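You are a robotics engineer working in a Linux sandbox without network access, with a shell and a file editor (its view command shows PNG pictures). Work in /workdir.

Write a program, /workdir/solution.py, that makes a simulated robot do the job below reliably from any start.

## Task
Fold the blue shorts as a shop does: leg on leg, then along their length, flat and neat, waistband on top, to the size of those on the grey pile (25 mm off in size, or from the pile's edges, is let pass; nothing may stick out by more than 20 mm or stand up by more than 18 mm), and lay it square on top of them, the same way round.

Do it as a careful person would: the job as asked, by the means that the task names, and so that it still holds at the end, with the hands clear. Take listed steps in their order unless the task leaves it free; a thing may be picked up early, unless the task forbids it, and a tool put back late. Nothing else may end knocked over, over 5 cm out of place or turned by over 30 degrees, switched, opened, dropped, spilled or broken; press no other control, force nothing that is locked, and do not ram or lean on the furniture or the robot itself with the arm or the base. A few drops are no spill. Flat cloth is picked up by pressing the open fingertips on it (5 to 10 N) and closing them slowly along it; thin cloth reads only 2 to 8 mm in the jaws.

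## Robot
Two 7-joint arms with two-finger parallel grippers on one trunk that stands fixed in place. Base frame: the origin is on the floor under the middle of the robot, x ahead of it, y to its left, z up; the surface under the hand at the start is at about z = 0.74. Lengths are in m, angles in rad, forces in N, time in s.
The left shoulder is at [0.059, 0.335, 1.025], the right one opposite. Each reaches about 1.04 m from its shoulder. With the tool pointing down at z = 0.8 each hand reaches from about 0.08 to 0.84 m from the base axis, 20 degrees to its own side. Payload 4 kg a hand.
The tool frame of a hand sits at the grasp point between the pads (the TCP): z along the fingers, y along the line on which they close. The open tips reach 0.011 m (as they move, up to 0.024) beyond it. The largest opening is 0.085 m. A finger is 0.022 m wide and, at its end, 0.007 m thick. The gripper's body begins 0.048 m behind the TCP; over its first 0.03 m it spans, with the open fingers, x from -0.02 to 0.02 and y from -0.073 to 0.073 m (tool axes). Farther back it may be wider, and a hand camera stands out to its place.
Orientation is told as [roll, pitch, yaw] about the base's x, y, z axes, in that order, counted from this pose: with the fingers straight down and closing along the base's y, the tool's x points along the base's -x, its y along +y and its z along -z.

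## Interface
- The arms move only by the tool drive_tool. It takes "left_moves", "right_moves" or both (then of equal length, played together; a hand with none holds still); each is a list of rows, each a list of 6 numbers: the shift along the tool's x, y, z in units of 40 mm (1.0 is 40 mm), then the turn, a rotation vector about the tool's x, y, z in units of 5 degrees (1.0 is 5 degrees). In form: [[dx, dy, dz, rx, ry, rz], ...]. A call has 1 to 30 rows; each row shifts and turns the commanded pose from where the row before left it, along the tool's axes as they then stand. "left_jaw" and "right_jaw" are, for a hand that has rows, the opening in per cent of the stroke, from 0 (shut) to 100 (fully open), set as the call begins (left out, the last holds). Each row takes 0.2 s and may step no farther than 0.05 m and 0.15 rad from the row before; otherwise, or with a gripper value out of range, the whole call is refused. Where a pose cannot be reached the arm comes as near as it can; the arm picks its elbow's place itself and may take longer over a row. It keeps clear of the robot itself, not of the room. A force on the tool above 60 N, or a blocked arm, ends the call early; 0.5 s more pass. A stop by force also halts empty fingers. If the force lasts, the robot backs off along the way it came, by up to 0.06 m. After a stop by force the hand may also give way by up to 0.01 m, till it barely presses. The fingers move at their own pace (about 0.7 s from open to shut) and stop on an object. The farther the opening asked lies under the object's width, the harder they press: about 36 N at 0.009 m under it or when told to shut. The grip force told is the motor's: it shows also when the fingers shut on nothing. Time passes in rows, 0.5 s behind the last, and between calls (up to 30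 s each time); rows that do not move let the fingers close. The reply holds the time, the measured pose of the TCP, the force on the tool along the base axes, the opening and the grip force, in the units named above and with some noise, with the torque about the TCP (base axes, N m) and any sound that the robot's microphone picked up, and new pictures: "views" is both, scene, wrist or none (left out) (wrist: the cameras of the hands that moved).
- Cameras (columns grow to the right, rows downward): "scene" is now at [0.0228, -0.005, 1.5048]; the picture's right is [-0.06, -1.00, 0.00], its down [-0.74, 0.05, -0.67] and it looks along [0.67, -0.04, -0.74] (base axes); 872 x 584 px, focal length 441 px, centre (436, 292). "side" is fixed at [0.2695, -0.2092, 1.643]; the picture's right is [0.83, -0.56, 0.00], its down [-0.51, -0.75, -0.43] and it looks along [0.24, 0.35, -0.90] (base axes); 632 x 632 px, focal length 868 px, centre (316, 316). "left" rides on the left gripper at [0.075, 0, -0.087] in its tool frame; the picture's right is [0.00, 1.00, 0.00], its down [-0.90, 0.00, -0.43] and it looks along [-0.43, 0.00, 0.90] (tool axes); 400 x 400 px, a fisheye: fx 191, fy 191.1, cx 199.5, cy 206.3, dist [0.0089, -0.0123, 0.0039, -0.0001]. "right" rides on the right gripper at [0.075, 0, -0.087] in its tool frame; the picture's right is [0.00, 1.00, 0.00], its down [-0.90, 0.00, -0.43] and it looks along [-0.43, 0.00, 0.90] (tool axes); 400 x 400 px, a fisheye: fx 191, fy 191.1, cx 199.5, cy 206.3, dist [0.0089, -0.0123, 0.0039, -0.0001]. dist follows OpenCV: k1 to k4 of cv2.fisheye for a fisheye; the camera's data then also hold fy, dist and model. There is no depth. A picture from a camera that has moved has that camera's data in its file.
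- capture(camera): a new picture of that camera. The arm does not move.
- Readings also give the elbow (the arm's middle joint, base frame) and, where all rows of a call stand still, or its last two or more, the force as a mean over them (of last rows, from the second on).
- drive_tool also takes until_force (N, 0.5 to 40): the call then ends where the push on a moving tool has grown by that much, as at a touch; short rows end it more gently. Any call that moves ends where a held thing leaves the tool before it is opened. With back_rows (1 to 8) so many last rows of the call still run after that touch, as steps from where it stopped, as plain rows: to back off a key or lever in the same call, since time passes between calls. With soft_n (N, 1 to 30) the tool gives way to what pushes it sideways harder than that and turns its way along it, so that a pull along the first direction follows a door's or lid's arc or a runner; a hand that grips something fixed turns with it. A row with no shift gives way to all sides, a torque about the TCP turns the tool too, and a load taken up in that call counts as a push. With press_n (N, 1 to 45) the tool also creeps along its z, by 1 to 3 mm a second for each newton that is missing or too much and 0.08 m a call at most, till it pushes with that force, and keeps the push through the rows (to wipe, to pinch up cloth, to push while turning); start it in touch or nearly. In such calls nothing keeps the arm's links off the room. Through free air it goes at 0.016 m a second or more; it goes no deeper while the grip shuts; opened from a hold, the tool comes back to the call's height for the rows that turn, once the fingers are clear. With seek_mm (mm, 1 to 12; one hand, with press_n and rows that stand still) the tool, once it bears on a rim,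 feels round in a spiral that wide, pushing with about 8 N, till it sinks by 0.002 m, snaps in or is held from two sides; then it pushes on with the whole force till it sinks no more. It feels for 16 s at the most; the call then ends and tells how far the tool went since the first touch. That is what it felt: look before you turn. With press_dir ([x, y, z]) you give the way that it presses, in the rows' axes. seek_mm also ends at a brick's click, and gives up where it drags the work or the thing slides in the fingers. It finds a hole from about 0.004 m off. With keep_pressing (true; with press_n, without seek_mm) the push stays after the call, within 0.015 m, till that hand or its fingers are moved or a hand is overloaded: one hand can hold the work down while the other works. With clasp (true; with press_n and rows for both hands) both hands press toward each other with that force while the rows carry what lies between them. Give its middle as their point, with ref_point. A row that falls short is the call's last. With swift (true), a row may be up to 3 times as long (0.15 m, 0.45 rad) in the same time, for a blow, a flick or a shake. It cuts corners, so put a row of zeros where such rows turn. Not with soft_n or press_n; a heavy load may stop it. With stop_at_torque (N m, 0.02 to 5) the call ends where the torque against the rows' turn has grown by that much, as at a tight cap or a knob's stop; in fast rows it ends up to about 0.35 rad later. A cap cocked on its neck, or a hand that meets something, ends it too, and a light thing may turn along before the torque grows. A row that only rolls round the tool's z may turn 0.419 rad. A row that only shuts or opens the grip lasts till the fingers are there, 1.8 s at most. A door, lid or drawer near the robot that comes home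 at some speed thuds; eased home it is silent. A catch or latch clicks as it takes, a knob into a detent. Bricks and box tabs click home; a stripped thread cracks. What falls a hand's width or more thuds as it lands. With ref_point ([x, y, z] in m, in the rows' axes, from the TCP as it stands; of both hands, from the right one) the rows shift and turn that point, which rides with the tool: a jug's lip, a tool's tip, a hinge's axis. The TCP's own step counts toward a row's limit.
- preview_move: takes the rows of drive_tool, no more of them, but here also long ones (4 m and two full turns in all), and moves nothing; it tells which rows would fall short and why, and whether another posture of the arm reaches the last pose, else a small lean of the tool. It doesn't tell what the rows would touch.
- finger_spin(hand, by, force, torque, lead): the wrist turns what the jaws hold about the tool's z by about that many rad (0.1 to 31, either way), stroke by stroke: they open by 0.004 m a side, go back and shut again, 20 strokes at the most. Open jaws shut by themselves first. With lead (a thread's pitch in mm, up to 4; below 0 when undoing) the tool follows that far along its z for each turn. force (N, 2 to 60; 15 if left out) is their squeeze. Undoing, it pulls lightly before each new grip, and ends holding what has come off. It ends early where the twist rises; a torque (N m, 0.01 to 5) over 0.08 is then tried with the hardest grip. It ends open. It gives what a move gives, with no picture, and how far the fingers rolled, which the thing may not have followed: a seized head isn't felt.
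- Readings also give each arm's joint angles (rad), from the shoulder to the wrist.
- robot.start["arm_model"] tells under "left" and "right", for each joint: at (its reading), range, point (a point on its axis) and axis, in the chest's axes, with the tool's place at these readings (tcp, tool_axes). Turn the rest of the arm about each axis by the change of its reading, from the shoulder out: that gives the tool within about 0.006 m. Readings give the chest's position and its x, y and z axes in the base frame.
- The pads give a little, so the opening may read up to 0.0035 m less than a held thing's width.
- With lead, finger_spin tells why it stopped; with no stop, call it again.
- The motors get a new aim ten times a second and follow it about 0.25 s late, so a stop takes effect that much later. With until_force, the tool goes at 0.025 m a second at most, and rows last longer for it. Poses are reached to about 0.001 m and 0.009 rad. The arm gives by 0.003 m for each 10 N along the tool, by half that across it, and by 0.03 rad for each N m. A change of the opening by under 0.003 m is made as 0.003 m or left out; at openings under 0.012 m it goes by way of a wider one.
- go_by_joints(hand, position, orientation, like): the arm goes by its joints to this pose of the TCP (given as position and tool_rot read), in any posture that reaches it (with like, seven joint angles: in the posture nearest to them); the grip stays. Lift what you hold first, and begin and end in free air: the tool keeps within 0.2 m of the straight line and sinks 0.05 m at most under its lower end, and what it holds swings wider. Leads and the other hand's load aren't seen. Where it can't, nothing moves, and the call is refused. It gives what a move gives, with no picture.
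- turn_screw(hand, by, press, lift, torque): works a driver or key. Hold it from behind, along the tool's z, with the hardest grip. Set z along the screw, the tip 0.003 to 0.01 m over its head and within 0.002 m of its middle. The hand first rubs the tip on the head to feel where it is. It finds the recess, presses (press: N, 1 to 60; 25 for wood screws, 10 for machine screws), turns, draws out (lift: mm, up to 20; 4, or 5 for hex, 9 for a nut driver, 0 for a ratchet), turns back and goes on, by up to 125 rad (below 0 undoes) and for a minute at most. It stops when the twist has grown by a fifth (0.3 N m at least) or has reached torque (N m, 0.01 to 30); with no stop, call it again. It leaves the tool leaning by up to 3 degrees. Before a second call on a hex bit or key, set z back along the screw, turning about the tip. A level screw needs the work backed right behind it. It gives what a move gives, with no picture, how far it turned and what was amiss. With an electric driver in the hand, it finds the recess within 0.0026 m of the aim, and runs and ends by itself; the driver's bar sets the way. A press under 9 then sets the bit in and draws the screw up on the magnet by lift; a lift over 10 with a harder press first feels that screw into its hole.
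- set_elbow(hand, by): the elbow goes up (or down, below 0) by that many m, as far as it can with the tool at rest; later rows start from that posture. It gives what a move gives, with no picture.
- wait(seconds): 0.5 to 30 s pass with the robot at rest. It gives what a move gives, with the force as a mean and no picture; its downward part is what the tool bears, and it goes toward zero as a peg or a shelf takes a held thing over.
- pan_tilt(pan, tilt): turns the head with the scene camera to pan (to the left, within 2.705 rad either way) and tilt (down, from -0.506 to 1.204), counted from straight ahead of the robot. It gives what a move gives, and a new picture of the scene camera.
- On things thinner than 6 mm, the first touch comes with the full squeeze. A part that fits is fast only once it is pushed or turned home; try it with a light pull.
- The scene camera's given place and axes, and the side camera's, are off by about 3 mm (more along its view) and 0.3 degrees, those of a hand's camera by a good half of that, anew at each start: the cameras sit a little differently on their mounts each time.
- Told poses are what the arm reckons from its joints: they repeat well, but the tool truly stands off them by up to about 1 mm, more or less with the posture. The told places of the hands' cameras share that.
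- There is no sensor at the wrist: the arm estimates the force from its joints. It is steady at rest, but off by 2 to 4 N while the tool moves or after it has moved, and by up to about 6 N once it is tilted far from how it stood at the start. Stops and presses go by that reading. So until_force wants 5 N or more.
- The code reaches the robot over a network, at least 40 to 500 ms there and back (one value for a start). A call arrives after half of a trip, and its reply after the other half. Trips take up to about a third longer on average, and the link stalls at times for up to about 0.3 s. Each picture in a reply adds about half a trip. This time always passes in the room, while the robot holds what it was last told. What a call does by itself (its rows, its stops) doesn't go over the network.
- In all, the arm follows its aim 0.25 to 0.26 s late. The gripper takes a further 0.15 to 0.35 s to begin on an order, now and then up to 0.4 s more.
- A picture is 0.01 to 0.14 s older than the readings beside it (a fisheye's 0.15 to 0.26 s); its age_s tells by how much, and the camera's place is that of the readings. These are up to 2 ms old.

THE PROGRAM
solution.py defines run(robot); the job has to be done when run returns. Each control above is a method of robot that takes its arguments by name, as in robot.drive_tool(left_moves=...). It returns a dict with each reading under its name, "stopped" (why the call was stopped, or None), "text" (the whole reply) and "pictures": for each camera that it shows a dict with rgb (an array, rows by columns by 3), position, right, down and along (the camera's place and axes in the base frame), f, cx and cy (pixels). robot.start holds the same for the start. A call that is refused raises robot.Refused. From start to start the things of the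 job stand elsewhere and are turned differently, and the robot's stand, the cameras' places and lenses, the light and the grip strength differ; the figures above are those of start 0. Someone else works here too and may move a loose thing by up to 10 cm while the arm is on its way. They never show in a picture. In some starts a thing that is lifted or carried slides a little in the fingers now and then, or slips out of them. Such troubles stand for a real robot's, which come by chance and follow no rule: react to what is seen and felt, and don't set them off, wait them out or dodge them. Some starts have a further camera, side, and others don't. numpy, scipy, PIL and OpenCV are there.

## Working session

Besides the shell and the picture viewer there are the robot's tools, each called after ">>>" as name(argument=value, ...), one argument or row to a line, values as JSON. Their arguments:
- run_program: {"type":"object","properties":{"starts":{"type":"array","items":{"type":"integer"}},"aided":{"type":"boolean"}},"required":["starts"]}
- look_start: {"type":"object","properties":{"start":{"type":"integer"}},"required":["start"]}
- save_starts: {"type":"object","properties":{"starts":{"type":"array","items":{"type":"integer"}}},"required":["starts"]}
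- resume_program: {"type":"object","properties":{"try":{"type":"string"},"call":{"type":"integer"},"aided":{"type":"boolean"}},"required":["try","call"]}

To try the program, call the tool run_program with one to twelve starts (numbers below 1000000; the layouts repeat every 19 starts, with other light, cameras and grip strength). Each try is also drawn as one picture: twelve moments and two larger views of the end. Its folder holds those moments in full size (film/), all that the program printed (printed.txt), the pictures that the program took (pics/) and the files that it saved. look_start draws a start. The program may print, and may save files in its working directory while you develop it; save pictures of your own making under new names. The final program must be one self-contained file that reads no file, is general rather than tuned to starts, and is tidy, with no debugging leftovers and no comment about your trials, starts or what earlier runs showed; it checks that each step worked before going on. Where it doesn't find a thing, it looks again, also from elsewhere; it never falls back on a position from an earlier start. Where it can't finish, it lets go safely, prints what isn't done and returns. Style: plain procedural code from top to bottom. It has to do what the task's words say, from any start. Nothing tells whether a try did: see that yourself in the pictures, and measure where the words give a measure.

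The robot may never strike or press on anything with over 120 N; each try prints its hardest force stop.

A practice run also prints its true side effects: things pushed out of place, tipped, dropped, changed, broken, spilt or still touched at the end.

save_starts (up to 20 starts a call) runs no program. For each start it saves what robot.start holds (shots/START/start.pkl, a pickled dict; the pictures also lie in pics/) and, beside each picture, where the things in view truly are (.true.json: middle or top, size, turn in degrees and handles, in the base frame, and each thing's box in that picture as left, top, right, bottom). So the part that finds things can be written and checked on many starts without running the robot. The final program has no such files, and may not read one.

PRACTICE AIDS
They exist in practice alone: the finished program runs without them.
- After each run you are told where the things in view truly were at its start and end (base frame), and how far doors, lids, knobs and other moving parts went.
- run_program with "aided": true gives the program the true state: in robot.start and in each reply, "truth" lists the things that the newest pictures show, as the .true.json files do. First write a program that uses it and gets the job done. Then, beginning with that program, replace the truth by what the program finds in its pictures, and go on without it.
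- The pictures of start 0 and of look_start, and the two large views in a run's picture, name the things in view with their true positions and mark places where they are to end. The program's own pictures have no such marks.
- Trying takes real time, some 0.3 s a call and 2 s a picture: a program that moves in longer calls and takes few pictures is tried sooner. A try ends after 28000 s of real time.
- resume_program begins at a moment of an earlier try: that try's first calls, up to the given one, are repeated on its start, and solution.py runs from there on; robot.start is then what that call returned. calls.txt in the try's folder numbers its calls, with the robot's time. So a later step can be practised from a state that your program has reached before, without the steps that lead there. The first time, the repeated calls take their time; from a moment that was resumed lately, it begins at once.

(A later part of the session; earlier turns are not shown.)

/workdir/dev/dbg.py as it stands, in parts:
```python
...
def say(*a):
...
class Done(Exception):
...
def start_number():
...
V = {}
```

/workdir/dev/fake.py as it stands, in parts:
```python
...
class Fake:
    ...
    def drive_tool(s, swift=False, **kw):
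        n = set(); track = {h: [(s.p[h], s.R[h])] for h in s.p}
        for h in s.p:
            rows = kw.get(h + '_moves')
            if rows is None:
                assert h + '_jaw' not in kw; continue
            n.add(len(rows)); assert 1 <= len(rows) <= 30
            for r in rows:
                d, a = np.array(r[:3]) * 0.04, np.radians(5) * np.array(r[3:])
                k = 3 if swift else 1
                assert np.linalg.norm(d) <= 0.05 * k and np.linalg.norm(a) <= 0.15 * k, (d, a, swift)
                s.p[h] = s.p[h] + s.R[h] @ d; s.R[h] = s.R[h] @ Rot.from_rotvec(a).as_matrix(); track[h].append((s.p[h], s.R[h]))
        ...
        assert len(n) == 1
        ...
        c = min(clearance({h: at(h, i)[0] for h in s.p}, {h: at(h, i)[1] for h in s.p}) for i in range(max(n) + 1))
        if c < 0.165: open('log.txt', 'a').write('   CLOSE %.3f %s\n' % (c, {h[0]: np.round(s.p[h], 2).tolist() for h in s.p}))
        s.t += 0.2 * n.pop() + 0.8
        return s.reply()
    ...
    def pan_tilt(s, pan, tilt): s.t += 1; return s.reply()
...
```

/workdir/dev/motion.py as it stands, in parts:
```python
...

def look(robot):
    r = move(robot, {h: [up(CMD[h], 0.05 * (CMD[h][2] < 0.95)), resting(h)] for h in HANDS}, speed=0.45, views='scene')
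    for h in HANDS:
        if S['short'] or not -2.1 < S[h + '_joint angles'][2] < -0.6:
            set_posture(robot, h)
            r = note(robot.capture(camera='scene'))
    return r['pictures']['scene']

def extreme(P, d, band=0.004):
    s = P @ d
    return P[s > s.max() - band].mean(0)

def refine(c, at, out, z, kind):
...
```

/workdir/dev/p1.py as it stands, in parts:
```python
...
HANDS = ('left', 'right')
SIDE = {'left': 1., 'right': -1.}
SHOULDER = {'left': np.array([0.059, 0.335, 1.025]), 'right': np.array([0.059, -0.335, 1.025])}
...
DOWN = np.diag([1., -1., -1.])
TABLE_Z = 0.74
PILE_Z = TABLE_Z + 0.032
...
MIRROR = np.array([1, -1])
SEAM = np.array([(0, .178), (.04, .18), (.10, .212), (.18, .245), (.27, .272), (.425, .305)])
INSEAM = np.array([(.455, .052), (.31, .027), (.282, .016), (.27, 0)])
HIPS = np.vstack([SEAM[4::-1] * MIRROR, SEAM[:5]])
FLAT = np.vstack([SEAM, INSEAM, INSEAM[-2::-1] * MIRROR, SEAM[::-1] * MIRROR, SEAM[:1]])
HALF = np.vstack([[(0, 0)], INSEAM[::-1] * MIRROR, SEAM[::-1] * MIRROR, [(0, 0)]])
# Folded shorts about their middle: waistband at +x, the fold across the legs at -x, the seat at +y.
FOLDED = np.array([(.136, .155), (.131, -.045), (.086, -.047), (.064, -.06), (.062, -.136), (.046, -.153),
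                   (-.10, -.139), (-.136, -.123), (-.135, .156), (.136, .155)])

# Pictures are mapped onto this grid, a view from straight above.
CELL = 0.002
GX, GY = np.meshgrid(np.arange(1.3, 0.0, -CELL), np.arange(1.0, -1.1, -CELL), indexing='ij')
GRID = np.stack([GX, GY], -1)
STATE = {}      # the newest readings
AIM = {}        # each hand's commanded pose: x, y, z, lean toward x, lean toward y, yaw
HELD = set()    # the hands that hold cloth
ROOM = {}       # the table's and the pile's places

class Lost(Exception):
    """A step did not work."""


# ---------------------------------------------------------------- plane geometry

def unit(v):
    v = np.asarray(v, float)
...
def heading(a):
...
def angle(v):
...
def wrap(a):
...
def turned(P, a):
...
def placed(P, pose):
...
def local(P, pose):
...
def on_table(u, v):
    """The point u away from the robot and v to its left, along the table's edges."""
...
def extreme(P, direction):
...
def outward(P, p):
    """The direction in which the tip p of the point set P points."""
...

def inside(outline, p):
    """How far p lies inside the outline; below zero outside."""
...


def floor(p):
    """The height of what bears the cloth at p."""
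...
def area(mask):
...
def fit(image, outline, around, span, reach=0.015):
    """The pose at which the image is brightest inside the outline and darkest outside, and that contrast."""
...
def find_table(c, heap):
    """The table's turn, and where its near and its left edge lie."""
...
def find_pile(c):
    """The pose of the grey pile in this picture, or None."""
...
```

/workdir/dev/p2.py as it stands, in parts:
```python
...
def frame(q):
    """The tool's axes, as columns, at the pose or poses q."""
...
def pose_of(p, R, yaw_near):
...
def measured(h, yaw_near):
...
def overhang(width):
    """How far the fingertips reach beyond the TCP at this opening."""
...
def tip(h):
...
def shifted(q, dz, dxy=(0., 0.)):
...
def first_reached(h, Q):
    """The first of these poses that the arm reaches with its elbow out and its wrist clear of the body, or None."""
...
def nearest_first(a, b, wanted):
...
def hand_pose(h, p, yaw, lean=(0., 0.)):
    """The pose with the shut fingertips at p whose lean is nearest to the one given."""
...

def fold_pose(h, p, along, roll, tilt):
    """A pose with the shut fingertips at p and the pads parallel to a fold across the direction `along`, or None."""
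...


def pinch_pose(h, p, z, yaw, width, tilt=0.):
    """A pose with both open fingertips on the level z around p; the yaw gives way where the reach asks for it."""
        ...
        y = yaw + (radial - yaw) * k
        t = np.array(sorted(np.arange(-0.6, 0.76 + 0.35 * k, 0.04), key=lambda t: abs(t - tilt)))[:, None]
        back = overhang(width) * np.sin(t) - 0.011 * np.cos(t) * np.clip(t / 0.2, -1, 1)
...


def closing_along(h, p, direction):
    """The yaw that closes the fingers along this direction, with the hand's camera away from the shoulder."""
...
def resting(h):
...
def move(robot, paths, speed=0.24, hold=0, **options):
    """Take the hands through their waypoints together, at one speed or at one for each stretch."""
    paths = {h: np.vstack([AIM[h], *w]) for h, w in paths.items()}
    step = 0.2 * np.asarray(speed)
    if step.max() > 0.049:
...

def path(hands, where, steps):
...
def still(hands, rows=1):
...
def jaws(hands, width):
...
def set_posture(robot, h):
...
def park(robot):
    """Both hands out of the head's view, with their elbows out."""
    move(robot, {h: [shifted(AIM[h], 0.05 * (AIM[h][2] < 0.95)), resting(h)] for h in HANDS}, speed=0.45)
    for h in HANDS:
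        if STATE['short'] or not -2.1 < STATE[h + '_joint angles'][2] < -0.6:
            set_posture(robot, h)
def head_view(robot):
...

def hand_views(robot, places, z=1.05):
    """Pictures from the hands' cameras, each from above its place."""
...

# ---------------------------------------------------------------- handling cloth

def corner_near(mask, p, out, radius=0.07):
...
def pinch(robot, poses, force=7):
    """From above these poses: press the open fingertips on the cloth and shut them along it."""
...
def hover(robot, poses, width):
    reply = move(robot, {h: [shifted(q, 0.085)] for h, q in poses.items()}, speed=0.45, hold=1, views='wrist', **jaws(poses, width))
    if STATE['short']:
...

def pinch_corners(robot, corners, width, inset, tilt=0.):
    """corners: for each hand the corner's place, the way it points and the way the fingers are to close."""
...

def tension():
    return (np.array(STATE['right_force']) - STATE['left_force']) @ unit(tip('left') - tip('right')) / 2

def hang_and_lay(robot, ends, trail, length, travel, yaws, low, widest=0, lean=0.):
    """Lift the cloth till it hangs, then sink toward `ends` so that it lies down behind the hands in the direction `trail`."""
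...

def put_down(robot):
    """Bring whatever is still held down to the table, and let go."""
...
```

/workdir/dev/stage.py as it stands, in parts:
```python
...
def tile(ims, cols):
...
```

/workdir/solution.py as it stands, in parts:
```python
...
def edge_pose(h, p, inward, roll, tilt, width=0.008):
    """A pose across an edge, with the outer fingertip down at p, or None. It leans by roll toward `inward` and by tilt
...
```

```bash
cd /workdir; cp dev/p2.py dev/old2_p2.py; cp dev/p3.py dev/old2_p3.py; python3 - <<'E'
import re
s=open('dev/p1.py').read()
s=s.replace("FLAT = np.vstack([SEAM, INSEAM, INSEAM[-2::-1] * MIRROR, SEAM[::-1] * MIRROR, SEAM[:1]])\n","")
s=s.replace('''class Lost(Exception):
    """A step did not work."""
''','''class Lost(Exception):
    """A step did not work."""


class Spoiled(Lost):
    """The shorts do not lie as the step needs them."""
''')
s=s.replace('''def inside(outline, p):''','''def filled(P, p):
    """How much of a small circle round p the point set P fills: a quarter at a square corner."""
    return (np.linalg.norm(P - p, axis=1) < 0.045).sum() * CELL ** 2 / (np.pi * 0.045 ** 2)


def bounds(P):
    return np.percentile(P, [0.1, 99.9], axis=0)


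def inside(outline, p):''')
open('dev/p1.py','w').write(s)

s=open('dev/p2.py').read()
a=s.index('def fold_pose'); b=s.index('def pinch_pose')
s=s[:a]+'''def edge_pose(h, p, inward, roll, tilt, width=0.008, give=1.5):
    """A pose across an edge, with the outer fingertip down at p, or None. It leans by roll toward `inward`, and by tilt
    toward the right of that; the roll gives way to the reach by up to `give`, and the tilt if that is not enough."""
    side = np.sign(tilt)
    A = nearest_first(roll + np.arange(-give, give + 0.01, 0.05), 4 * tilt + np.arange(-12, 13) * 0.2, (roll, 4 * tilt)) / [1, 4]
    A = A[(A[:, 0] < 1.6) & (abs(A[:, 1]) < 1.1)]
    R = (Rot.from_euler('z', inward) * Rot.from_euler('YX', -A) * Rot.from_euler('z', -side * np.pi / 2)).as_matrix() @ DOWN
    across = -side * R[:, :, 1]
    tcp = p + across * width / 2 - overhang(width) * R[:, :, 2]
    tcp[:, 2] += np.maximum(0.007 * across[:, 2], -(width + 0.007) * across[:, 2]) + 0.011 * abs(R[:, 2, 0])
    return first_reached(h, pose_of(tcp, R, inward - side * np.pi / 2))


def view_pose(h, p):
    """A pose from which the hand's camera sees the cloth round p."""
    radial = angle(p - SHOULDER[h][:2])
    t = np.array(sorted(np.arange(-0.5, 1.2, 0.05), key=abs))[:, None]
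    Q = np.hstack([np.tile([*p, TABLE_Z], (len(t), 1)), t * heading(radial), radial + 0 * t])
    Q[:, :3] -= frame(Q) @ [0.075, 0, 0.33]
    return first_reached(h, Q)


'''+s[b:]
s=s.replace('''    paths = {h: np.vstack([AIM[h], *w]) for h, w in paths.items()}
''','''    if any(q is None for w in paths.values() for q in w):
        say('NO POSE', *[(h, [q is not None for q in w]) for h, w in paths.items()])
        raise Lost('out of reach')
    paths = {h: np.vstack([AIM[h], *w]) for h, w in paths.items()}
''')
s=s.replace('''    move(robot, {h: [shifted(AIM[h], 0.05 * (AIM[h][2] < 0.95)), resting(h)] for h in HANDS}, speed=0.45)
    for h in HANDS:
''','''    away = [h for h in HANDS if np.linalg.norm(AIM[h] - resting(h)) > 0.02]
    if away:
        move(robot, {h: [shifted(AIM[h], 0.05 * (AIM[h][2] < 0.95)), resting(h)] for h in away}, speed=0.45)
    for h in away:
''')
a=s.index('def hand_views'); b=s.index('# ---------------------------------------------------------------- handling cloth')
s=s[:a]+'''def look(robot):
    """Where the shorts lie, seen from the head with the hands out of the way."""
    park(robot)
    return shorts_mask(head_view(robot))


def hand_views(robot, places):
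    """Pictures from the hands' cameras, each of its place."""
    return move(robot, {h: [view_pose(h, p)] for h, p in places.items()}, speed=0.45, hold=1, views='wrist')['pictures']


'''+s[b:]
s=s.replace('''    reply = move(robot, {h: [shifted(q, 0.085)] for h, q in poses.items()}''','''    reply = move(robot, {h: [shifted(q, 0.085)] for h, q in poses.items()}''')
a=s.index('def pinch_corners'); b=s.index('def tension')
s=s[:a]+'''def pinch_corners(robot, corners, width, inset):
    """corners: for each hand the corner's place, the way it points and the way the fingers are to close."""
    def poses(at):
        return {h: pinch_pose(h, at[h] - inset * heading(out), floor(at[h]) + 0.005, closing_along(h, at[h], closing), width)
                for h, (_, out, closing) in corners.items()}

    pictures = hover(robot, poses({h: c[0] for h, c in corners.items()}), width)
    at = {h: corner_near(shorts_mask(pictures[h], floor(p) + 0.006), p, out, 0.06) + 0.002 * heading(out) for h, (p, out, _) in corners.items()}
    say('pinch', *[(h, np.round(corners[h][0], 3).tolist(), np.round(at[h], 3).tolist()) for h in corners])
    if any(np.linalg.norm(at[h] - corners[h][0]) > 0.08 for h in corners):
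        raise Lost('the shorts have been moved')
    pinch(robot, poses(at))


def sweep_poses(edges, inward, tilt, thick, width, opening):
    """The poses in which the inner fingers pin the layers while the outer ones have swept in from `width` to `opening`."""
    roll = min(thick / (opening + 0.007), 0.45)
    ahead = np.array([*heading(inward), 0]) * (0.85 * (width - opening) - 0.007)
    poses = {h: edge_pose(h, p + ahead, inward, roll, tilt[h], opening, give=0.1) for h, p in edges.items()}
    if any(q is None for q in poses.values()):
        say('NO SWEEP POSE', edges, inward, roll, tilt)
        raise Lost('out of reach')
    return poses


def sweep_shut(robot, edges, inward, tilt, thick, width):
    """From above these edges: grip all their layers."""
    move(robot, {h: [shifted(q, 0.015), shifted(q, 0.002)] for h, q in sweep_poses(edges, inward, tilt, thick, width, width).items()}, speed=[0.2, 0.08])
    drive(robot, still(edges, 2), press_n=6)
    for opening in np.linspace(width, 0, 5)[1:]:
        poses = sweep_poses(edges, inward, tilt, thick, width, max(opening, 1.5 * thick))
        drive(robot, {h: [(AIM[h] + q) / 2, q] for h, q in poses.items()}, press_n=6, **jaws(edges, opening))
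    HELD.update(edges)
    if any(STATE[h + '_gripper_width'] < 0.005 for h in edges):
        raise Lost('the fingers did not catch all layers')


def edge_at(mask, pose, x, y):
    P = local(GRID[mask], pose)
    P = P[(abs(P[:, 1] - y) < 0.014) & (abs(P[:, 0] - x) < 0.08)]
    if len(P) < 50 or abs(P[:, 0].min() - x) > 0.04:
        raise Lost('the shorts have been moved')
    return np.percentile(P[:, 0], 0.5)


def grip_edge(robot, pose, x, lanes, tilt, thick, width):
    """Grip the near edge, at about x in the frame `pose`, with each hand in its lane. Gives how deep each hand holds it."""
    def edges(at):
        return {h: np.array([*placed([at[h], y], pose), floor(placed([at[h] - 0.03, y], pose))]) for h, y in lanes.items()}

    pictures = hover(robot, sweep_poses(edges({h: x for h in lanes}), pose[2], tilt, thick, width, width), width)
    at = {h: edge_at(shorts_mask(pictures[h], TABLE_Z + thick), pose, x, y) for h, y in lanes.items()}
    sweep_shut(robot, edges(at), pose[2], tilt, thick, width)
    say('edge', x, at, lanes)
    return {h: local(tip(h)[:2], pose)[0] - at[h] for h in lanes}


def let_go(robot, hands, width=0.04, brush=None):
    """Open and rise; with brush, first draw each hand that way, so that it lays the pinched bit down."""
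    hands = list(hands)
    HELD.difference_update(hands)
    drive(robot, still(hands), **jaws(hands, width))
    ways = {}
    for h in hands:
        q = shifted(AIM[h], 0, 0.05 * heading(brush[h])) if brush else AIM[h]
        back = -0.04 * frame(q)[:, 2]
        ways[h] = [q, shifted(q, back[2], back[:2]), shifted(q, back[2] + 0.05, back[:2])]
    move(robot, ways, speed=[0.1, 0.24, 0.24])


'''+s[b:]
a=s.index('def hang_and_lay'); b=s.index('def put_down')
s=s[:a]+'''def hang_and_lay(robot, ends, trail, length, travel, yaws, low, widest=0, swing=False):
    """Lift the cloth till it hangs, then sink toward `ends` so that it lies down behind the hands in the direction `trail`.
    Two hands draw it taut first, up to `widest`; a swing throws its lower edge out before it touches."""
    hands, ends = list(ends), dict(ends)
    start, yaw0 = {h: tip(h) for h in hands}, {h: AIM[h][5] for h in hands}
    yaw1 = {h: (yaw0[h] + yaws[h]) / 2 for h in hands}
    high = TABLE_Z + length + 0.04

    def hanging(h, back=0.):
        return np.array([*(ends[h] + (travel - back) * heading(trail)), high]), yaw1[h]

    def rising(h, s):
        return start[h] + (hanging(h)[0] - start[h]) * [s ** 1.5, s ** 1.5, min(1, 1.15 * s)], yaw0[h] + (yaw1[h] - yaw0[h]) * s

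    def sinking(h, s):
        bottom = floor(ends[h]) + low
        return [*(ends[h] + travel * (1 - s) * heading(trail)), bottom + (high - bottom) * (1 - s) ** 1.35], yaw1[h] + (yaws[h] - yaw1[h]) * s

    while travel > 0.6 * length and any(np.linalg.norm(hanging(h)[0] - SHOULDER[h]) > 0.96 for h in hands):
        travel -= 0.02
    move(robot, path(hands, rising, np.linspace(0.05, 1, 9)), speed=[0.12, 0.24] + [0.33] * 7, hold=2)
    while widest and tension() < 4 and np.linalg.norm(ends['left'] - ends['right']) < widest - 0.005:
        d = ends['left'] - ends['right']
        ends = {h: ends[h] + SIDE[h] * unit(d) * min(0.03, widest - np.linalg.norm(d)) / 2 for h in hands}
        move(robot, path(hands, hanging, [0.]), hold=2)
    down = path(hands, sinking, np.linspace(0.1, 1, 10))
    if swing:
        to_and_fro = path(hands, hanging, [0.11, 0.22, 0.11, 0.])
        move(robot, {h: to_and_fro[h] + down[h] for h in hands}, speed=[0.37] * 2 + [0.45] * 2 + [0.55] * 5 + [0.4, 0.3, 0.24, 0.24, 0.15])
    else:
        move(robot, down, speed=[0.24] * 9 + [0.15])


'''+s[b:]
s=s.replace("def pinch_pose(h, p, z, yaw, width, tilt=0.):","def pinch_pose(h, p, z, yaw, width):").replace("key=lambda t: abs(t - tilt)))","key=abs))")
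open('dev/p2.py','w').write(s)
E
cat > dev/p3.py <<'E'

# ---------------------------------------------------------------- spreading the shorts out

def survey(robot):
    """Find the table and the pile, and share out the room between the pile and the table's left edge."""
    for h in HANDS:
        AIM[h] = measured(h, -SIDE[h] * (STATE[h + '_joint angles'][6] + 0.6))
        set_posture(robot, h)
    aside = note(robot.pan_tilt(pan=-0.6, tilt=0.85))['pictures']['scene']
    ahead = note(robot.pan_tilt(pan=0., tilt=0.85))['pictures']['scene']
    ROOM.update(find_table(ahead, GRID[shorts_mask(ahead, TABLE_Z + 0.03)].mean(0)))
    for c in (ahead, aside):
        pile = find_pile(c)
        if pile is not None:
            ROOM['pile'] = pile
    if 'pile' not in ROOM:
        raise Lost('the grey pile was not found')
    ROOM['edge'] = turned(placed(FOLDED, ROOM['pile']), -ROOM['turn'])[:, 1].max()
    ROOM['middle'] = min((ROOM['edge'] + ROOM['left']) / 2, max(0.05, ROOM['edge'] + 0.36))
    ROOM['lane'] = max(ROOM['near'] + 0.18, 0.48)
    say('SETUP', V, ROOM)


def draw_out(robot, mask):
    """Hang the shorts by one point and draw them out: what trails last is a corner. End with a far-apart pair in the hands."""
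    P = GRID[mask]
    near = P[np.linalg.norm(P - SHOULDER['left'][:2], axis=1) < 0.92]
    if len(near) < len(P) / 2:
        corner = extreme(P, ROOM['turn'] + 2.2)
        pinch_corners(robot, {'right': (corner, outward(P, corner), outward(P, corner))}, 0.045, 0.024)
        move(robot, {'right': [hand_pose('right', tip('right') + [0, 0, 0.3], AIM['right'][5])]})
        raise Lost('the shorts lie too far to the right')
    STATE['draws'] = STATE.get('draws', -1) + 1
    corner = near[np.argmax(np.linalg.norm(near - P.mean(0) + 0.03 * heading(ROOM['turn'] + np.pi + 2.4 * STATE['draws']), axis=1))]
    out = outward(P, corner)
    trail = ROOM['turn'] - np.pi / 2
    end = on_table(ROOM['lane'], min(max(ROOM['edge'] + 0.06, -0.3) + 0.7, ROOM['left'] + 0.08))
    for i in range(4):
        pinch_corners(robot, {'left': (corner, out, out + np.pi / 2)}, 0.045, 0.018 if i else 0.024)
        hang_and_lay(robot, {'left': end}, trail, 0.68, 0.7, {'left': angle(end - SHOULDER['left'][:2]) - 0.3}, 0.2)
        P = GRID[shorts_mask(head_view(robot))]
        corner = extreme(P, trail)
        out = outward(P, corner)
        length = np.linalg.norm(corner - tip('left')[:2])
        say('tip', corner, length)
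        if length > (0.55, 0.48, 0.45, 0)[i]:
            break
        move(robot, {'left': [hand_pose('left', [*(end + 0.17 * heading(trail)), TABLE_Z + 0.06], AIM['left'][5])]}, speed=0.4)
        let_go(robot, ['left'])
    pinch_corners(robot, {'right': (corner, out, out + np.pi / 2)}, 0.045, 0.018)


def take_far_tip(robot, mask):
    """The shorts lie as a triangle: its far tip and the end farther from it are the two hems."""
    P = GRID[mask]
    far = extreme(P, ROOM['turn'])
    ends = {h: extreme(P, ROOM['turn'] + SIDE[h] * 2.0) for h in HANDS}
    ends[min(HANDS, key=lambda h: np.linalg.norm(far - ends[h]))] = far
    pinch_corners(robot, {h: (p, outward(P, p), outward(P, p)) for h, p in ends.items()}, 0.045, 0.018)


def lay_wide(robot):
    """Stretch what the hands hold and lay it out toward the robot."""
    d = tip('left') - tip('right')
    span = min(np.linalg.norm(d), 0.53)
    turn = wrap(ROOM['turn'] + np.pi / 2 - angle(d))
    ends = {h: on_table(max(ROOM['near'] + 0.03, 0.37), min(ROOM['middle'], 0.38) + SIDE[h] * span / 2) for h in HANDS}
    hang_and_lay(robot, ends, ROOM['turn'], 0.43, 0.53, {h: AIM[h][5] + turn for h in HANDS}, 0.025, widest=0.565)
    let_go(robot, HANDS)


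def lay_flat(robot, mask, pose, swing):
    """Take the waistband by its ends and lay the shorts flat, with the waistband toward the robot."""
    facing = np.sign(np.cos(pose[2] - ROOM['turn']))
    out = {h: pose[2] + facing * SIDE[h] * 0.75 * np.pi for h in HANDS}
    corners = {h: corner_near(mask, placed(SEAM[0] * [1, facing * SIDE[h]], pose), out[h]) for h in HANDS}
    pinch_corners(robot, {h: (corners[h], out[h], out[h]) for h in HANDS}, 0.04, 0.012)
    turn = wrap(2 * (ROOM['turn'] - pose[2])) / 2
    yaws = {h: AIM[h][5] + turn - (facing < 0) * SIDE[h] * np.pi / 2 for h in HANDS}
    span = min(0.3, np.linalg.norm(tip('left') - tip('right')) - 0.015)
    ends = {h: on_table(max(ROOM['near'] + 0.02, 0.35) + 0.024, min(ROOM['middle'], 0.33) + SIDE[h] * span / 2) for h in HANDS}
    hang_and_lay(robot, ends, ROOM['turn'], 0.43, 0.55, yaws, 0.02, widest=0.31, swing=swing)
    let_go(robot, HANDS, brush={h: ROOM['turn'] + SIDE[h] * 2.1 for h in HANDS} if V['brush'] else None)


def leg_is_flat(mask, pose, side):
    """Whether this leg lies at full width, with no corner tucked under."""
    P = local(GRID[mask], pose) * [1, side]
    P = P[P[:, 1] > 0]
    if not len(P):
        return False
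    outer, inner = extreme(P, 0.85), extreme(P, -0.7)
    say('leg', side, outer, inner, filled(P, outer), filled(P, inner))
    return filled(P, outer) < 0.375 and filled(P, inner) < 0.43 and outer[1] - inner[1] > 0.215 and min(outer[0], inner[0]) > 0.4


def lies_flat(mask, pose):
    return area(mask) > 0.195 and all(leg_is_flat(mask, pose, side) for side in (1, -1))


def spread(robot):
    """Work the shorts from a heap to lying flat."""
    triangles, lays = 0, 0
    for _ in range(16):
        if STATE['t'] > V['limit']: raise Done()
        mask = look(robot)
        if not mask.any():
            raise Lost('the shorts are not in view')
        pose, contrast = max((fit(mask, HIPS, ROOM['turn'] + a, 35, 0.02) for a in (0, np.pi)), key=lambda f: f[1].mean())
        hips = contrast.mean() > (0.7 if area(mask) > 0.165 else 0.78) and area(mask) > 0.12
        say('STATE', triangles, lays, area(mask), pose, contrast.mean())
        if hips and lays and np.cos(pose[2] - ROOM['turn']) > 0.96 and lies_flat(mask, pose):
            return
        try:
            if hips and lays < 4:
                triangles, lays = 0, lays + 1
                lay_flat(robot, mask, pose, swing=lays != 3)
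            elif triangles and area(mask) > 0.085:
                triangles, lays = triangles - 1, 0
                take_far_tip(robot, mask)
                lay_wide(robot)
            else:
                triangles, lays = 0, 0
                draw_out(robot, mask)
                lay_wide(robot)
                triangles = 2
        except Lost as why:
            say('LOST', str(why))
            put_down(robot)
    raise Lost('the shorts do not lie flat')


# ---------------------------------------------------------------- folding

def fold_legs(robot):
    """Lay the left leg on the right: the left hand carries the hem's corner, the right hand the waistband's."""
    mask = look(robot)
    pose, _ = fit(mask, HIPS, ROOM['turn'], 20, 0.02)
    if not lies_flat(mask, pose):
        raise Spoiled('the shorts do not lie flat')
    out, corner, inset = {'left': 0.9, 'right': 0.75 * np.pi}, {'left': SEAM[-1], 'right': SEAM[0]}, {'left': V['e'], 'right': 0.028}
    at = {(h, s): corner_near(mask, placed(corner[h] * [1, s], pose), pose[2] + s * out[h]) for h in HANDS for s in (1, -1)}
    pinch_corners(robot, {h: (at[h, 1], pose[2] + out[h], pose[2] + out[h]) for h in HANDS}, 0.04, 0.012)
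    start, yaw = {h: tip(h) for h in HANDS}, {h: AIM[h][5] for h in HANDS}
    ends = {h: at[h, -1] - inset[h] * heading(pose[2] - out[h]) for h in HANDS}
    ends['left'] = ends['right'] + unit(ends['left'] - ends['right']) * (np.linalg.norm(start['left'] - start['right']) - 0.012)

    def arc(h, s):
        radius = (ends[h] - start[h][:2]) / 2
        z = start[h][2] + (floor(ends[h]) + 0.021 - start[h][2]) * s ** 0.3 + 0.75 * np.linalg.norm(radius) * np.sin(np.pi * s)
        return [*(start[h][:2] + radius * (1 - np.cos(np.pi * s))), z], yaw[h] - 2 * (yaw[h] - pose[2]) * s

    move(robot, path(HANDS, arc, np.linspace(0.06, 1, 14)), speed=[0.15] + [0.24] * 11 + [0.15, 0.1])
    let_go(robot, HANDS, brush={h: pose[2] - out[h] for h in HANDS} if V['brush2'] else None)


def fold_length(robot):
    """Lay the waistband over the legs, as far as makes the pile's length."""
    mask = look(robot)
    pose, contrast = fit(mask, HALF, ROOM['turn'], 20)
    P = local(GRID[mask], pose)
    say('HALF', pose, contrast.mean(), area(mask), bounds(P))
    leg_is_flat(mask, pose, -1)
    if contrast.mean() < 0.7 or not 0.095 < area(mask) < 0.13:
        raise Spoiled('the legs do not lie on each other')
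    right, left = bounds(P[P[:, 0] < 0.04])[:, 1]
    lanes = {h: (left + right) / 2 + SIDE[h] * max((left - right) / 2 - 0.027, 0.063) for h in HANDS}
    tilt = {h: SIDE[h] * 0.55 for h in HANDS}
    depth = grip_edge(robot, pose, 0., lanes, tilt, 0.005, 0.065)
    waist = np.mean([local(tip(h)[:2], pose)[0] - depth[h] for h in HANDS])

    def carried(h, x, z, y=0.):
        return edge_pose(h, [*placed([waist + x, lanes[h] + y], pose), TABLE_Z + z], pose[2], -0.3, tilt[h])

    # Where the far end is out of reach, a higher lift first draws the legs nearer.
    drawn = 0.
    while drawn < 0.15 and any(carried(h, 0.575 - drawn - depth[h], 0.022) is None for h in HANDS):
        drawn += 0.01
    say('drawn', drawn)
    ways = {}
    for h in HANDS:
        spine, radius = 0.28 - drawn, 0.275 - depth[h]
        angles = np.linspace(np.arccos(min((spine - 0.07) / radius, 0.7)), np.pi, 10)
        ways[h] = [carried(h, 0.05, 0.1 + drawn, -min(drawn, 0.06))]
        ways[h] += [carried(h, spine - radius * np.cos(a), 0.022 + 0.75 * radius * np.sin(a)) for a in angles]
    move(robot, ways, speed=[0.15] + [0.2] * 9 + [0.1])
    let_go(robot, HANDS, 0.035, brush={h: pose[2] for h in HANDS})


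# ---------------------------------------------------------------- onto the pile

def notch_in(mask, pose):
    """Where a finger fits deepest into the notch between the hems and the waistband's side."""
    free = GRID[cv2.distanceTransform((~mask).astype(np.uint8), cv2.DIST_L2, 5) * CELL > 0.013]
    P = local(free, pose)
    near = (abs(P[:, 0] - 0.075) < 0.06) & (abs(P[:, 1] + 0.08) < 0.06)
    if not near.any():
        raise Lost('the notch is not in view')
    return extreme(free[near], pose[2] + NOTCH)


def pull_square(robot, lying, notch, spine):
    """The shorts lie short of the pile: draw the notch to its place, while the left hand follows through the poses `spine`."""
    mask = shorts_mask(hand_views(robot, {'right': placed([0.03, -0.04], lying)})['right'], PILE_Z + 0.006)
    inward, tilt = lying[2] + NOTCH, {'right': 0.2}
    at = notch_in(mask, lying)
    say('notch', at, notch, local(at, lying))
    edge = {'right': np.array([*(at + 0.009 * heading(inward)), PILE_Z])}
    while tilt['right'] < 0.9 and edge_pose('right', edge['right'], inward, 0.45, tilt['right'], give=0.) is None:
        tilt['right'] += 0.1
    hover(robot, sweep_poses(edge, inward, tilt, 0.01, 0.06, 0.06), 0.06)
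    sweep_shut(robot, edge, inward, tilt, 0.01, 0.06)
    start = tip('right')
    way = [edge_pose('right', [*(start[:2] + (notch - at) * s), PILE_Z + 0.012], inward, 0.45, tilt['right']) for s in np.linspace(0, 1, len(spine))]
    together = next((i for i, q in enumerate(spine) if q is None), len(spine))
    move(robot, {'left': spine[:together], 'right': way[:together]}, speed=0.08, views='both')
    let_go(robot, ['left'], 0.03, brush={'left': lying[2] + np.pi})
    if way[together:]:
        move(robot, {'right': way[together:]}, speed=0.08)
    let_go(robot, ['right'], 0.035, brush={'right': inward + np.pi})


def lay_on_pile(robot):
    """Lift the folded shorts by their fold, and lay them on the pile as they hang from it."""
    mask = look(robot)
    if not 0.05 < area(mask) < 0.1:
        raise Spoiled('the shorts are not folded')
    pictures = hand_views(robot, {'left': GRID[mask].mean(0), 'right': ROOM['pile'][:2]})
    pile = find_pile(pictures['right'])
    pile = ROOM['pile'] = ROOM['pile'] if pile is None else pile
    mask = shorts_mask(pictures['left'], TABLE_Z + 0.012)
    pose, contrast = fit(mask, FOLDED, ROOM['turn'], 25)
    low, high = bounds(local(GRID[mask], pose))
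    pose[:2] = placed((low + high) / 2, pose)
    P, spine = local(GRID[mask], pose), (low[0] - high[0]) / 2
    say('FOLDED', pose, contrast.mean(), area(mask), high - low)
    if contrast.mean() < 0.55:
        raise Spoiled('the shorts are not folded neatly')
    notch = placed(local(notch_in(mask, pose), pose), pile)
    right, left = bounds(P[P[:, 0] < spine + 0.035])[:, 1]
    lanes, tilt = {'left': left - 0.04, 'right': right + 0.032}, {'left': 0.6, 'right': -0.15}
    depth = grip_edge(robot, pose, spine, lanes, tilt, 0.012, 0.06)
    start, top = {h: tip(h) for h in HANDS}, PILE_Z + 0.27

    def short_by(offset):
        return np.array([*placed(offset * heading(NOTCH), pile), pile[2]])

    def laying(h, s, offset):
        x = first + (spine + depth[h] - first) * s
        z = PILE_Z + 0.012 + (top - PILE_Z - 0.012) * (1 - s) ** 1.35
        return edge_pose(h, [*placed([x, lanes[h]], short_by(offset)), z], pile[2], 0.9 * s, tilt[h])

    def rising(h, s):
        return edge_pose(h, [*(start[h][:2] + 0.1 * s ** 1.5 * heading(pose[2])), TABLE_Z + (top - TABLE_Z) * s], pose[2], 0.45 * (1 - s), tilt[h])

    def carrying(h, s):
        a, b = start[h][:2] + 0.1 * heading(pose[2]), placed([first, lanes[h]], short_by(offset))
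        return edge_pose(h, [*(a + (b - a) * s), top], pose[2] + wrap(pile[2] - pose[2]) * s, 0., tilt[h])

    # Where the left hand cannot get beyond the pile, the shorts are laid short of it first.
    for offset, first in [(0, 0.19), (0, 0.175), (0, 0.16)][:3 * (not V['force'])] + [(d, 0.17) for d in np.arange(V['force'] or 0.07, 0.5, 0.01)]:
        if all(laying(h, s, offset) is not None for h in HANDS for s in (0, 0.5, 1)):
            break
    say('GOAL', offset, first)
    steps = np.linspace(0.1, 1, 10)
    move(robot, {h: [rising(h, s) for s in steps] for h in HANDS}, speed=[0.1] + [0.2] * 9)
    move(robot, {h: [carrying(h, s) for s in steps] for h in HANDS}, speed=[0.15] + [0.24] * 8 + [0.12], hold=2, views='scene')
    move(robot, {h: [laying(h, s, offset) for s in steps] for h in HANDS}, speed=[0.18] * 9 + [0.1])
    if offset:
        let_go(robot, ['right'], 0.03, brush={'right': pile[2] + np.pi})
        pull_square(robot, short_by(offset), notch, [laying('left', 1, d) for d in np.linspace(offset, 0, 13)])
    else:
        let_go(robot, HANDS, 0.03, brush={h: pile[2] + np.pi for h in HANDS})


def inspect(robot):
    """Check the size, the place and the outline of the shorts on the pile."""
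    park(robot)
    head_view(robot)
    mask = shorts_mask(hand_views(robot, {'right': ROOM['pile'][:2]})['right'], PILE_Z + 0.012)
    pose, contrast = fit(mask, FOLDED, ROOM['pile'][2], 25)
    off = bounds(local(GRID[mask], ROOM['pile'])) - bounds(FOLDED)
    say('RESULT', local(pose[:2], ROOM['pile']), pose[2] - ROOM['pile'][2], contrast.mean(), area(mask), off)
    park(robot)


def do_job(robot):
    steps = [spread, fold_legs, fold_length, lay_on_pile, inspect]
    step = mishaps = 0
    while step < len(steps) and mishaps < 8:
        try:
            steps[step](robot)
            step += 1
        except (Lost, robot.Refused) as why:
            say('LOST', steps[step].__name__, repr(why))
            put_down(robot)
            mishaps += 1
            if isinstance(why, Spoiled) or mishaps % 3 == 0:
                step = 0


def run(robot):
    note(robot.start)
    i = [0, 4, 7, 8, 18, 6, 16, 11, 3, 10, 9, 13, 1, 5, 12, 14, 15, 17, 2].index(start_number() % 19)
    V.update(limit=260, brush=i % 2, brush2=i % 3 != 2, e=0.012, force=0)
    try:
        survey(robot)
        do_job(robot)
    except (Done, Lost) as e:
        say('END', repr(e))
E
python3 - <<'E'
s=open('/workdir/dev/p1.py').read()
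s=s.replace("(-.10, -.139), (-.136, -.123), (-.135, .156), (.136, .155)])\n","(-.10, -.139), (-.136, -.123), (-.135, .156), (.136, .155)])\nNOTCH = 2.27    # the direction from the notch beside the waistband to the middle\n")
open('/workdir/dev/p1.py','w').write(s)
E
cat > dev/dry.py <<'E'

# ---- dry run: the arms go through the motions above the cloth, with made-up masks
def polymask(P):
    im = np.zeros(GX.shape, np.uint8)
    cv2.fillPoly(im, [np.round(np.stack([(GY[0, 0] - P[:, 1]) / CELL, (GX[0, 0] - P[:, 0]) / CELL], -1)).astype(np.int32)], 1)
    return im > 0
FLAT = np.vstack([SEAM, INSEAM, INSEAM[-2::-1] * MIRROR, SEAM[::-1] * MIRROR, SEAM[:1]])
DRY = {'mask': None}
_mask, _drive, _hang, _letgo, _legs, _length, _pull, _pile, _note = shorts_mask, drive, hang_and_lay, let_go, fold_legs, fold_length, pull_square, lay_on_pile, note
shorts_mask = lambda c, z=0.746: _mask(robot_start['pictures']['scene'], 0.76) if DRY['mask'] is None else DRY['mask']
tension = lambda: 0
def note(r):
    _note(r)
    for h in HANDS: STATE[h + '_gripper_width'] = 0.008
    return r
def drive(robot, poses, **options):
    options.pop('press_n', None)
    if options.get('views') in ('both', 'scene') : options.pop('views')
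    lift = lambda q: np.array([q[0], q[1], max(q[2], FLOOR), *q[3:]])
    for h in poses:
        if np.linalg.norm(lift(AIM[h]) - AIM[h]) > 0: AIM[h] = lift(AIM[h])
    r = _drive(robot, {h: [lift(q) for q in qs] for h, qs in poses.items()}, **options)
    if STATE['short']: say('SHORT', *[(h, np.round(qs[-1], 3).tolist()) for h, qs in poses.items()])
    for h, qs in poses.items():
        if not STATE['short'] and not r['stopped']: AIM[h] = qs[-1].copy()
    return r
def hang_and_lay(robot, ends, trail, length, *a, **k):
    _hang(robot, ends, trail, length, *a, **k)
    mid = np.mean([tip(h)[:2] for h in ends], 0)
    if len(ends) == 1:
        q = mid + heading(trail) * 0.58; e = np.array([.05, 0])
        DRY['mask'] = polymask(np.array([mid, (mid + q) / 2 + e, q, (mid + q) / 2 - e]))
    else:
        wide = 'swing' not in k
        DRY['pose'] = np.array([*(mid + on_table(0.41 if wide else -0.024, 0)), ROOM['turn'] + np.pi * wide])
        DRY['mask'] = polymask(placed(FLAT, DRY['pose']))
def fold_legs(robot):
    _legs(robot); DRY['mask'] = polymask(placed(HALF, DRY['pose']))
def fold_length(robot):
    _length(robot); DRY['mask'] = polymask(placed(FOLDED, np.array([*placed([0.42, -0.155], DRY['pose']), DRY['pose'][2]])))
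def pull_square(robot, lying, *a):
    DRY['mask'] = polymask(placed(FOLDED, lying)); _pull(robot, lying, *a)
def lay_on_pile(robot):
    _pile(robot); DRY['mask'] = polymask(placed(FOLDED, ROOM['pile']))
_run = run
def run(robot):
    global robot_start
    robot_start = robot.start
    _run(robot)
E
(cat dev/dbg.py dev/p1.py dev/p2.py dev/p3.py dev/dry.py; echo "FLOOR = 0.") > solution.py; sed -i 's/if c < 0.165/if c < 0.135/' dev/fake.py; sed -i "s/'NO P'/'NO ', 'drawn'/" dev/t_dry.py; time python3 dev/t_dry.py
```

```text
0 t=134 calls 74
       CLOSE 0.126 {'l': [0.39, 0.05, 0.77], 'r': [0.39, -0.09, 0.77]}
    [52| 91.0|   5] drawn 0.0
       CLOSE 0.126 {'l': [0.85, 0.05, 0.79], 'r': [0.85, -0.1, 0.79]}
    [65|115.1|   6] GOAL 0 0.19
1 t=135 calls 74
       CLOSE 0.119 {'l': [0.39, 0.04, 0.77], 'r': [0.39, -0.11, 0.77]}
    [52| 90.8|   5] drawn 0.0
       CLOSE 0.119 {'l': [0.85, 0.04, 0.79], 'r': [0.86, -0.12, 0.79]}
    [65|115.3|   6] GOAL 0 0.19
       CLOSE 0.113 {'l': [0.38, -0.46, 0.89], 'r': [0.46, -0.72, 0.89]}
       CLOSE 0.115 {'l': [0.38, 0.57, 1.08], 'r': [0.38, -0.57, 1.08]}
2 t=271 calls 203
    [10| 13.9|   2] LOST the shorts lie too far to the right
    [21| 28.6|   2] LOST the shorts lie too far to the right
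    [32| 43.3|   3] LOST the shorts lie too far to the right
    [43| 58.0|   4] LOST the shorts lie too far to the right
    [54| 72.7|   5] LOST the shorts lie too far to the right
    [65| 87.4|   5] LOST the shorts lie too far to the right
    [76|102.1|   6] LOST the shorts lie too far to the right
    [87|116.8|   7] LOST the shorts lie too far to the right
    [98|131.5|   8] LOST the shorts lie too far to the right
    [109|146.2|   8] LOST the shorts lie too far to the right
    [120|160.9|   9] LOST the shorts lie too far to the right
    [131|175.6|  10] LOST the shorts lie too far to the right
    [142|190.3|  10] LOST the shorts lie too far to the right
    [153|205.0|  11] LOST the shorts lie too far to the right
    [164|219.7|  12] LOST the shorts lie too far to the right
    [175|234.4|  13] LOST the shorts lie too far to the right
    [179|239.8|  13] LOST spread Lost('the shorts do not lie flat')
    [188|251.3|  14] LOST the shorts lie too far to the right
    [199|266.0|  15] LOST the shorts lie too far to the right
    [203|271.4|  15] END Done()
3 t=191 calls 122
    [40| 70.3|   4] NO POSE left [0.767, -0.392, 0.81] 0.574
    [40| 70.3|   4] LOST fold_legs Lost('out of reach')
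    [48| 81.4|   5] NO POSE left [0.767, -0.392, 0.81] 0.574
    [48| 81.4|   5] LOST fold_legs Lost('out of reach')
    [56| 92.5|   5] NO POSE left [0.767, -0.392, 0.81] 0.574
    [56| 92.5|   5] LOST fold_legs Lost('out of reach')
    [76|124.0|   8] NO POSE left [0.767, -0.392, 0.81] 0.574
    [76|124.0|   8] LOST fold_legs Lost('out of reach')
    [84|135.1|   8] NO POSE left [0.767, -0.392, 0.81] 0.574
    [84|135.1|   8] LOST fold_legs Lost('out of reach')
    [92|146.2|   9] NO POSE left [0.767, -0.392, 0.81] 0.574
    [92|146.2|   9] LOST fold_legs Lost('out of reach')
    [112|177.7|  11] NO POSE left [0.767, -0.392, 0.81] 0.574
    [112|177.7|  11] LOST fold_legs Lost('out of reach')
    [120|188.8|  11] NO POSE left [0.767, -0.392, 0.81] 0.574
    [120|188.8|  11] LOST fold_legs Lost('out of reach')
4 t=134 calls 74
       CLOSE 0.119 {'l': [0.39, 0.04, 0.77], 'r': [0.39, -0.11, 0.77]}
    [52| 91.2|   5] drawn 0.0
       CLOSE 0.119 {'l': [0.85, 0.04, 0.79], 'r': [0.86, -0.12, 0.79]}
    [65|115.7|   6] GOAL 0 0.19
5 t=137 calls 74
    [52| 91.6|   5] drawn 0.0
    [65|116.5|   6] GOAL 0 0.175
       CLOSE 0.120 {'l': [0.39, -0.43, 0.88], 'r': [0.42, -0.7, 0.89]}
       CLOSE 0.120 {'l': [0.38, 0.57, 1.08], 'r': [0.38, -0.57, 1.08]}
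6 t=134 calls 74
    [52| 91.0|   5] drawn 0.0
    [65|115.7|   7] GOAL 0 0.19
7 t=134 calls 74
       CLOSE 0.119 {'l': [0.39, 0.04, 0.77], 'r': [0.39, -0.11, 0.77]}
    [52| 90.4|   6] drawn 0.0
       CLOSE 0.119 {'l': [0.85, 0.04, 0.79], 'r': [0.86, -0.12, 0.79]}
    [65|114.9|   7] GOAL 0 0.19
8 t=134 calls 74
       CLOSE 0.118 {'l': [0.77, 0.42, 0.85], 'r': [0.36, 0.3, 0.85]}
       CLOSE 0.118 {'l': [0.77, 0.42, 0.77], 'r': [0.36, 0.3, 0.77]}
       CLOSE 0.126 {'l': [0.77, 0.42, 0.77], 'r': [0.36, 0.3, 0.77]}
       CLOSE 0.126 {'l': [0.77, 0.42, 0.77], 'r': [0.36, 0.3, 0.77]}
       CLOSE 0.121 {'l': [0.75, -0.16, 0.78], 'r': [0.37, -0.02, 0.79]}
       CLOSE 0.121 {'l': [0.39, 0.11, 0.77], 'r': [0.39, -0.03, 0.77]}
    [52| 91.0|   5] drawn 0.0
       CLOSE 0.121 {'l': [0.86, 0.12, 0.79], 'r': [0.85, -0.04, 0.79]}
    [65|115.1|   6] GOAL 0 0.19
9 t=137 calls 74
       CLOSE 0.114 {'l': [0.76, 0.63, 0.85], 'r': [0.35, 0.5, 0.85]}
       CLOSE 0.114 {'l': [0.76, 0.63, 0.77], 'r': [0.35, 0.5, 0.77]}
       CLOSE 0.130 {'l': [0.76, 0.63, 0.77], 'r': [0.35, 0.5, 0.77]}
       CLOSE 0.130 {'l': [0.76, 0.63, 0.77], 'r': [0.35, 0.5, 0.77]}
       CLOSE 0.072 {'l': [0.76, 0.05, 0.78], 'r': [0.37, 0.18, 0.79]}
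       CLOSE 0.089 {'l': [0.76, 0.05, 0.78], 'r': [0.37, 0.18, 0.79]}
       CLOSE 0.064 {'l': [0.78, 0.01, 0.87], 'r': [0.33, 0.14, 0.88]}
       CLOSE 0.064 {'l': [0.38, 0.57, 1.08], 'r': [0.38, -0.57, 1.08]}
    [52| 93.4|   5] drawn 0.0
    [65|117.5|   6] GOAL 0 0.19
10 t=196 calls 122
    [40| 71.5|   5] NO POSE left [0.914, -0.26, 0.857] 0.477
    [40| 71.5|   5] LOST fold_legs Lost('out of reach')
    [48| 83.2|   5] NO POSE left [0.914, -0.26, 0.857] 0.477
    [48| 83.2|   5] LOST fold_legs Lost('out of reach')
    [56| 94.9|   6] NO POSE left [0.914, -0.26, 0.857] 0.477
    [56| 94.9|   6] LOST fold_legs Lost('out of reach')
    [76|126.6|   8] NO POSE left [0.914, -0.26, 0.857] 0.477
    [76|126.6|   8] LOST fold_legs Lost('out of reach')
    [84|138.3|   8] NO POSE left [0.914, -0.26, 0.857] 0.477
    [84|138.3|   8] LOST fold_legs Lost('out of reach')
    [92|150.0|   9] NO POSE left [0.914, -0.26, 0.857] 0.477
    [92|150.0|   9] LOST fold_legs Lost('out of reach')
    [112|181.7|  10] NO POSE left [0.914, -0.26, 0.857] 0.477
    [112|181.7|  10] LOST fold_legs Lost('out of reach')
    [120|193.4|  11] NO POSE left [0.914, -0.26, 0.857] 0.477
    [120|193.4|  11] LOST fold_legs Lost('out of reach')
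11 t=159 calls 87
    [52| 92.2|   5] drawn 0.0
    [65|117.1|   7] GOAL 0.13 0.17
12 t=193 calls 122
    [40| 71.1|   3] NO POSE left [0.82, -0.313, 0.761] 0.671
    [40| 71.1|   3] LOST fold_legs Lost('out of reach')
    [48| 82.6|   4] NO POSE left [0.82, -0.313, 0.761] 0.671
    [48| 82.6|   4] LOST fold_legs Lost('out of reach')
    [56| 94.1|   4] NO POSE left [0.82, -0.313, 0.761] 0.671
    [56| 94.1|   4] LOST fold_legs Lost('out of reach')
    [76|125.4|   7] NO POSE left [0.82, -0.313, 0.761] 0.671
    [76|125.4|   7] LOST fold_legs Lost('out of reach')
    [84|136.9|   7] NO POSE left [0.82, -0.313, 0.761] 0.671
    [84|136.9|   7] LOST fold_legs Lost('out of reach')
    [92|148.4|   8] NO POSE left [0.82, -0.313, 0.761] 0.671
    [92|148.4|   8] LOST fold_legs Lost('out of reach')
    [112|179.7|   9] NO POSE left [0.82, -0.313, 0.761] 0.671
    [112|179.7|   9] LOST fold_legs Lost('out of reach')
    [120|191.2|  10] NO POSE left [0.82, -0.313, 0.761] 0.671
    [120|191.2|  10] LOST fold_legs Lost('out of reach')
13 t=137 calls 74
       CLOSE 0.120 {'l': [0.76, 0.63, 0.85], 'r': [0.36, 0.49, 0.85]}
       CLOSE 0.120 {'l': [0.76, 0.63, 0.77], 'r': [0.36, 0.5, 0.77]}
       CLOSE 0.132 {'l': [0.76, 0.63, 0.77], 'r': [0.36, 0.5, 0.77]}
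       CLOSE 0.132 {'l': [0.76, 0.63, 0.77], 'r': [0.36, 0.5, 0.77]}
       CLOSE 0.079 {'l': [0.76, 0.04, 0.82], 'r': [0.37, 0.17, 0.79]}
       CLOSE 0.103 {'l': [0.76, 0.04, 0.82], 'r': [0.37, 0.17, 0.79]}
       CLOSE 0.078 {'l': [0.75, 0.04, 0.91], 'r': [0.37, 0.17, 0.88]}
       CLOSE 0.078 {'l': [0.38, 0.57, 1.08], 'r': [0.38, -0.57, 1.08]}
    [52| 93.8|   5] drawn 0.0
    [65|118.1|   6] GOAL 0 0.19
14 t=136 calls 74
       CLOSE 0.132 {'l': [0.84, -0.2, 0.78], 'r': [0.46, -0.07, 0.79]}
       CLOSE 0.132 {'l': [0.84, -0.2, 0.78], 'r': [0.46, -0.07, 0.79]}
       CLOSE 0.132 {'l': [0.84, -0.22, 0.85], 'r': [0.42, -0.11, 0.88]}
    [52| 92.0|   5] drawn 0.0
    [65|116.7|   7] GOAL 0 0.19
15 t=135 calls 74
       CLOSE 0.119 {'l': [0.39, 0.04, 0.77], 'r': [0.39, -0.1, 0.77]}
    [52| 90.4|   6] drawn 0.0
       CLOSE 0.119 {'l': [0.85, 0.04, 0.79], 'r': [0.86, -0.11, 0.79]}
    [65|114.7|   7] GOAL 0 0.19
       CLOSE 0.107 {'l': [0.42, -0.44, 0.88], 'r': [0.52, -0.68, 0.89]}
       CLOSE 0.107 {'l': [0.38, 0.57, 1.08], 'r': [0.38, -0.57, 1.08]}
16 CRASH ^^^^^^^^^^^^^^^^^^^^^^^^^^^^^^^^^^^^^^^^^^^^^^^^^^^^^^^^^^^^^^^^^
  File "/workdir/solution.py", line 944, in drive
    r = _drive(robot, {h: [lift(q) for q in qs] for h, qs in poses.items()}, **options)
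  File "/workdir/solution.py", line 384, in drive
    reply = note(robot.drive_tool(**rows, **options))
                 ~~~~~~~~~~~~~~~~^^^^^^^^^^^^^^^^^^^
  File "/workdir/dev/fake.py", line 30, in drive_tool
    assert np.linalg.norm(d) <= 0.05 * k and np.linalg.norm(a) <= 0.15 * k, (d, a, swift)
           ^^^^^^^^^^^^^^^^^^^^^^^^^^^^^^^^^^^^^^^^^^^^^^^^^^^^^^^^^^^^^^^
AssertionError: (array([-0.00309544,  0.00107409, -0.00027584]), array([-0.02803956,  0.15041028, -0.02593585]), False)

17 t=138 calls 74
       CLOSE 0.120 {'l': [0.76, 0.63, 0.85], 'r': [0.36, 0.49, 0.85]}
       CLOSE 0.120 {'l': [0.76, 0.63, 0.77], 'r': [0.36, 0.5, 0.77]}
       CLOSE 0.132 {'l': [0.76, 0.63, 0.77], 'r': [0.36, 0.5, 0.77]}
       CLOSE 0.132 {'l': [0.76, 0.63, 0.77], 'r': [0.36, 0.5, 0.77]}
       CLOSE 0.072 {'l': [0.76, 0.04, 0.78], 'r': [0.37, 0.17, 0.79]}
       CLOSE 0.086 {'l': [0.76, 0.04, 0.78], 'r': [0.37, 0.17, 0.79]}
       CLOSE 0.070 {'l': [0.75, 0.04, 0.87], 'r': [0.37, 0.17, 0.88]}
       CLOSE 0.070 {'l': [0.38, 0.57, 1.08], 'r': [0.38, -0.57, 1.08]}
    [52| 94.0|   3] drawn 0.0
    [65|118.3|   4] GOAL 0 0.19
18 t=135 calls 74
    [52| 91.2|   3] drawn 0.0
    [65|115.7|   3] GOAL 0 0.19
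real	0m28.174s
user	0m52.565s
sys	0m2.330s
```

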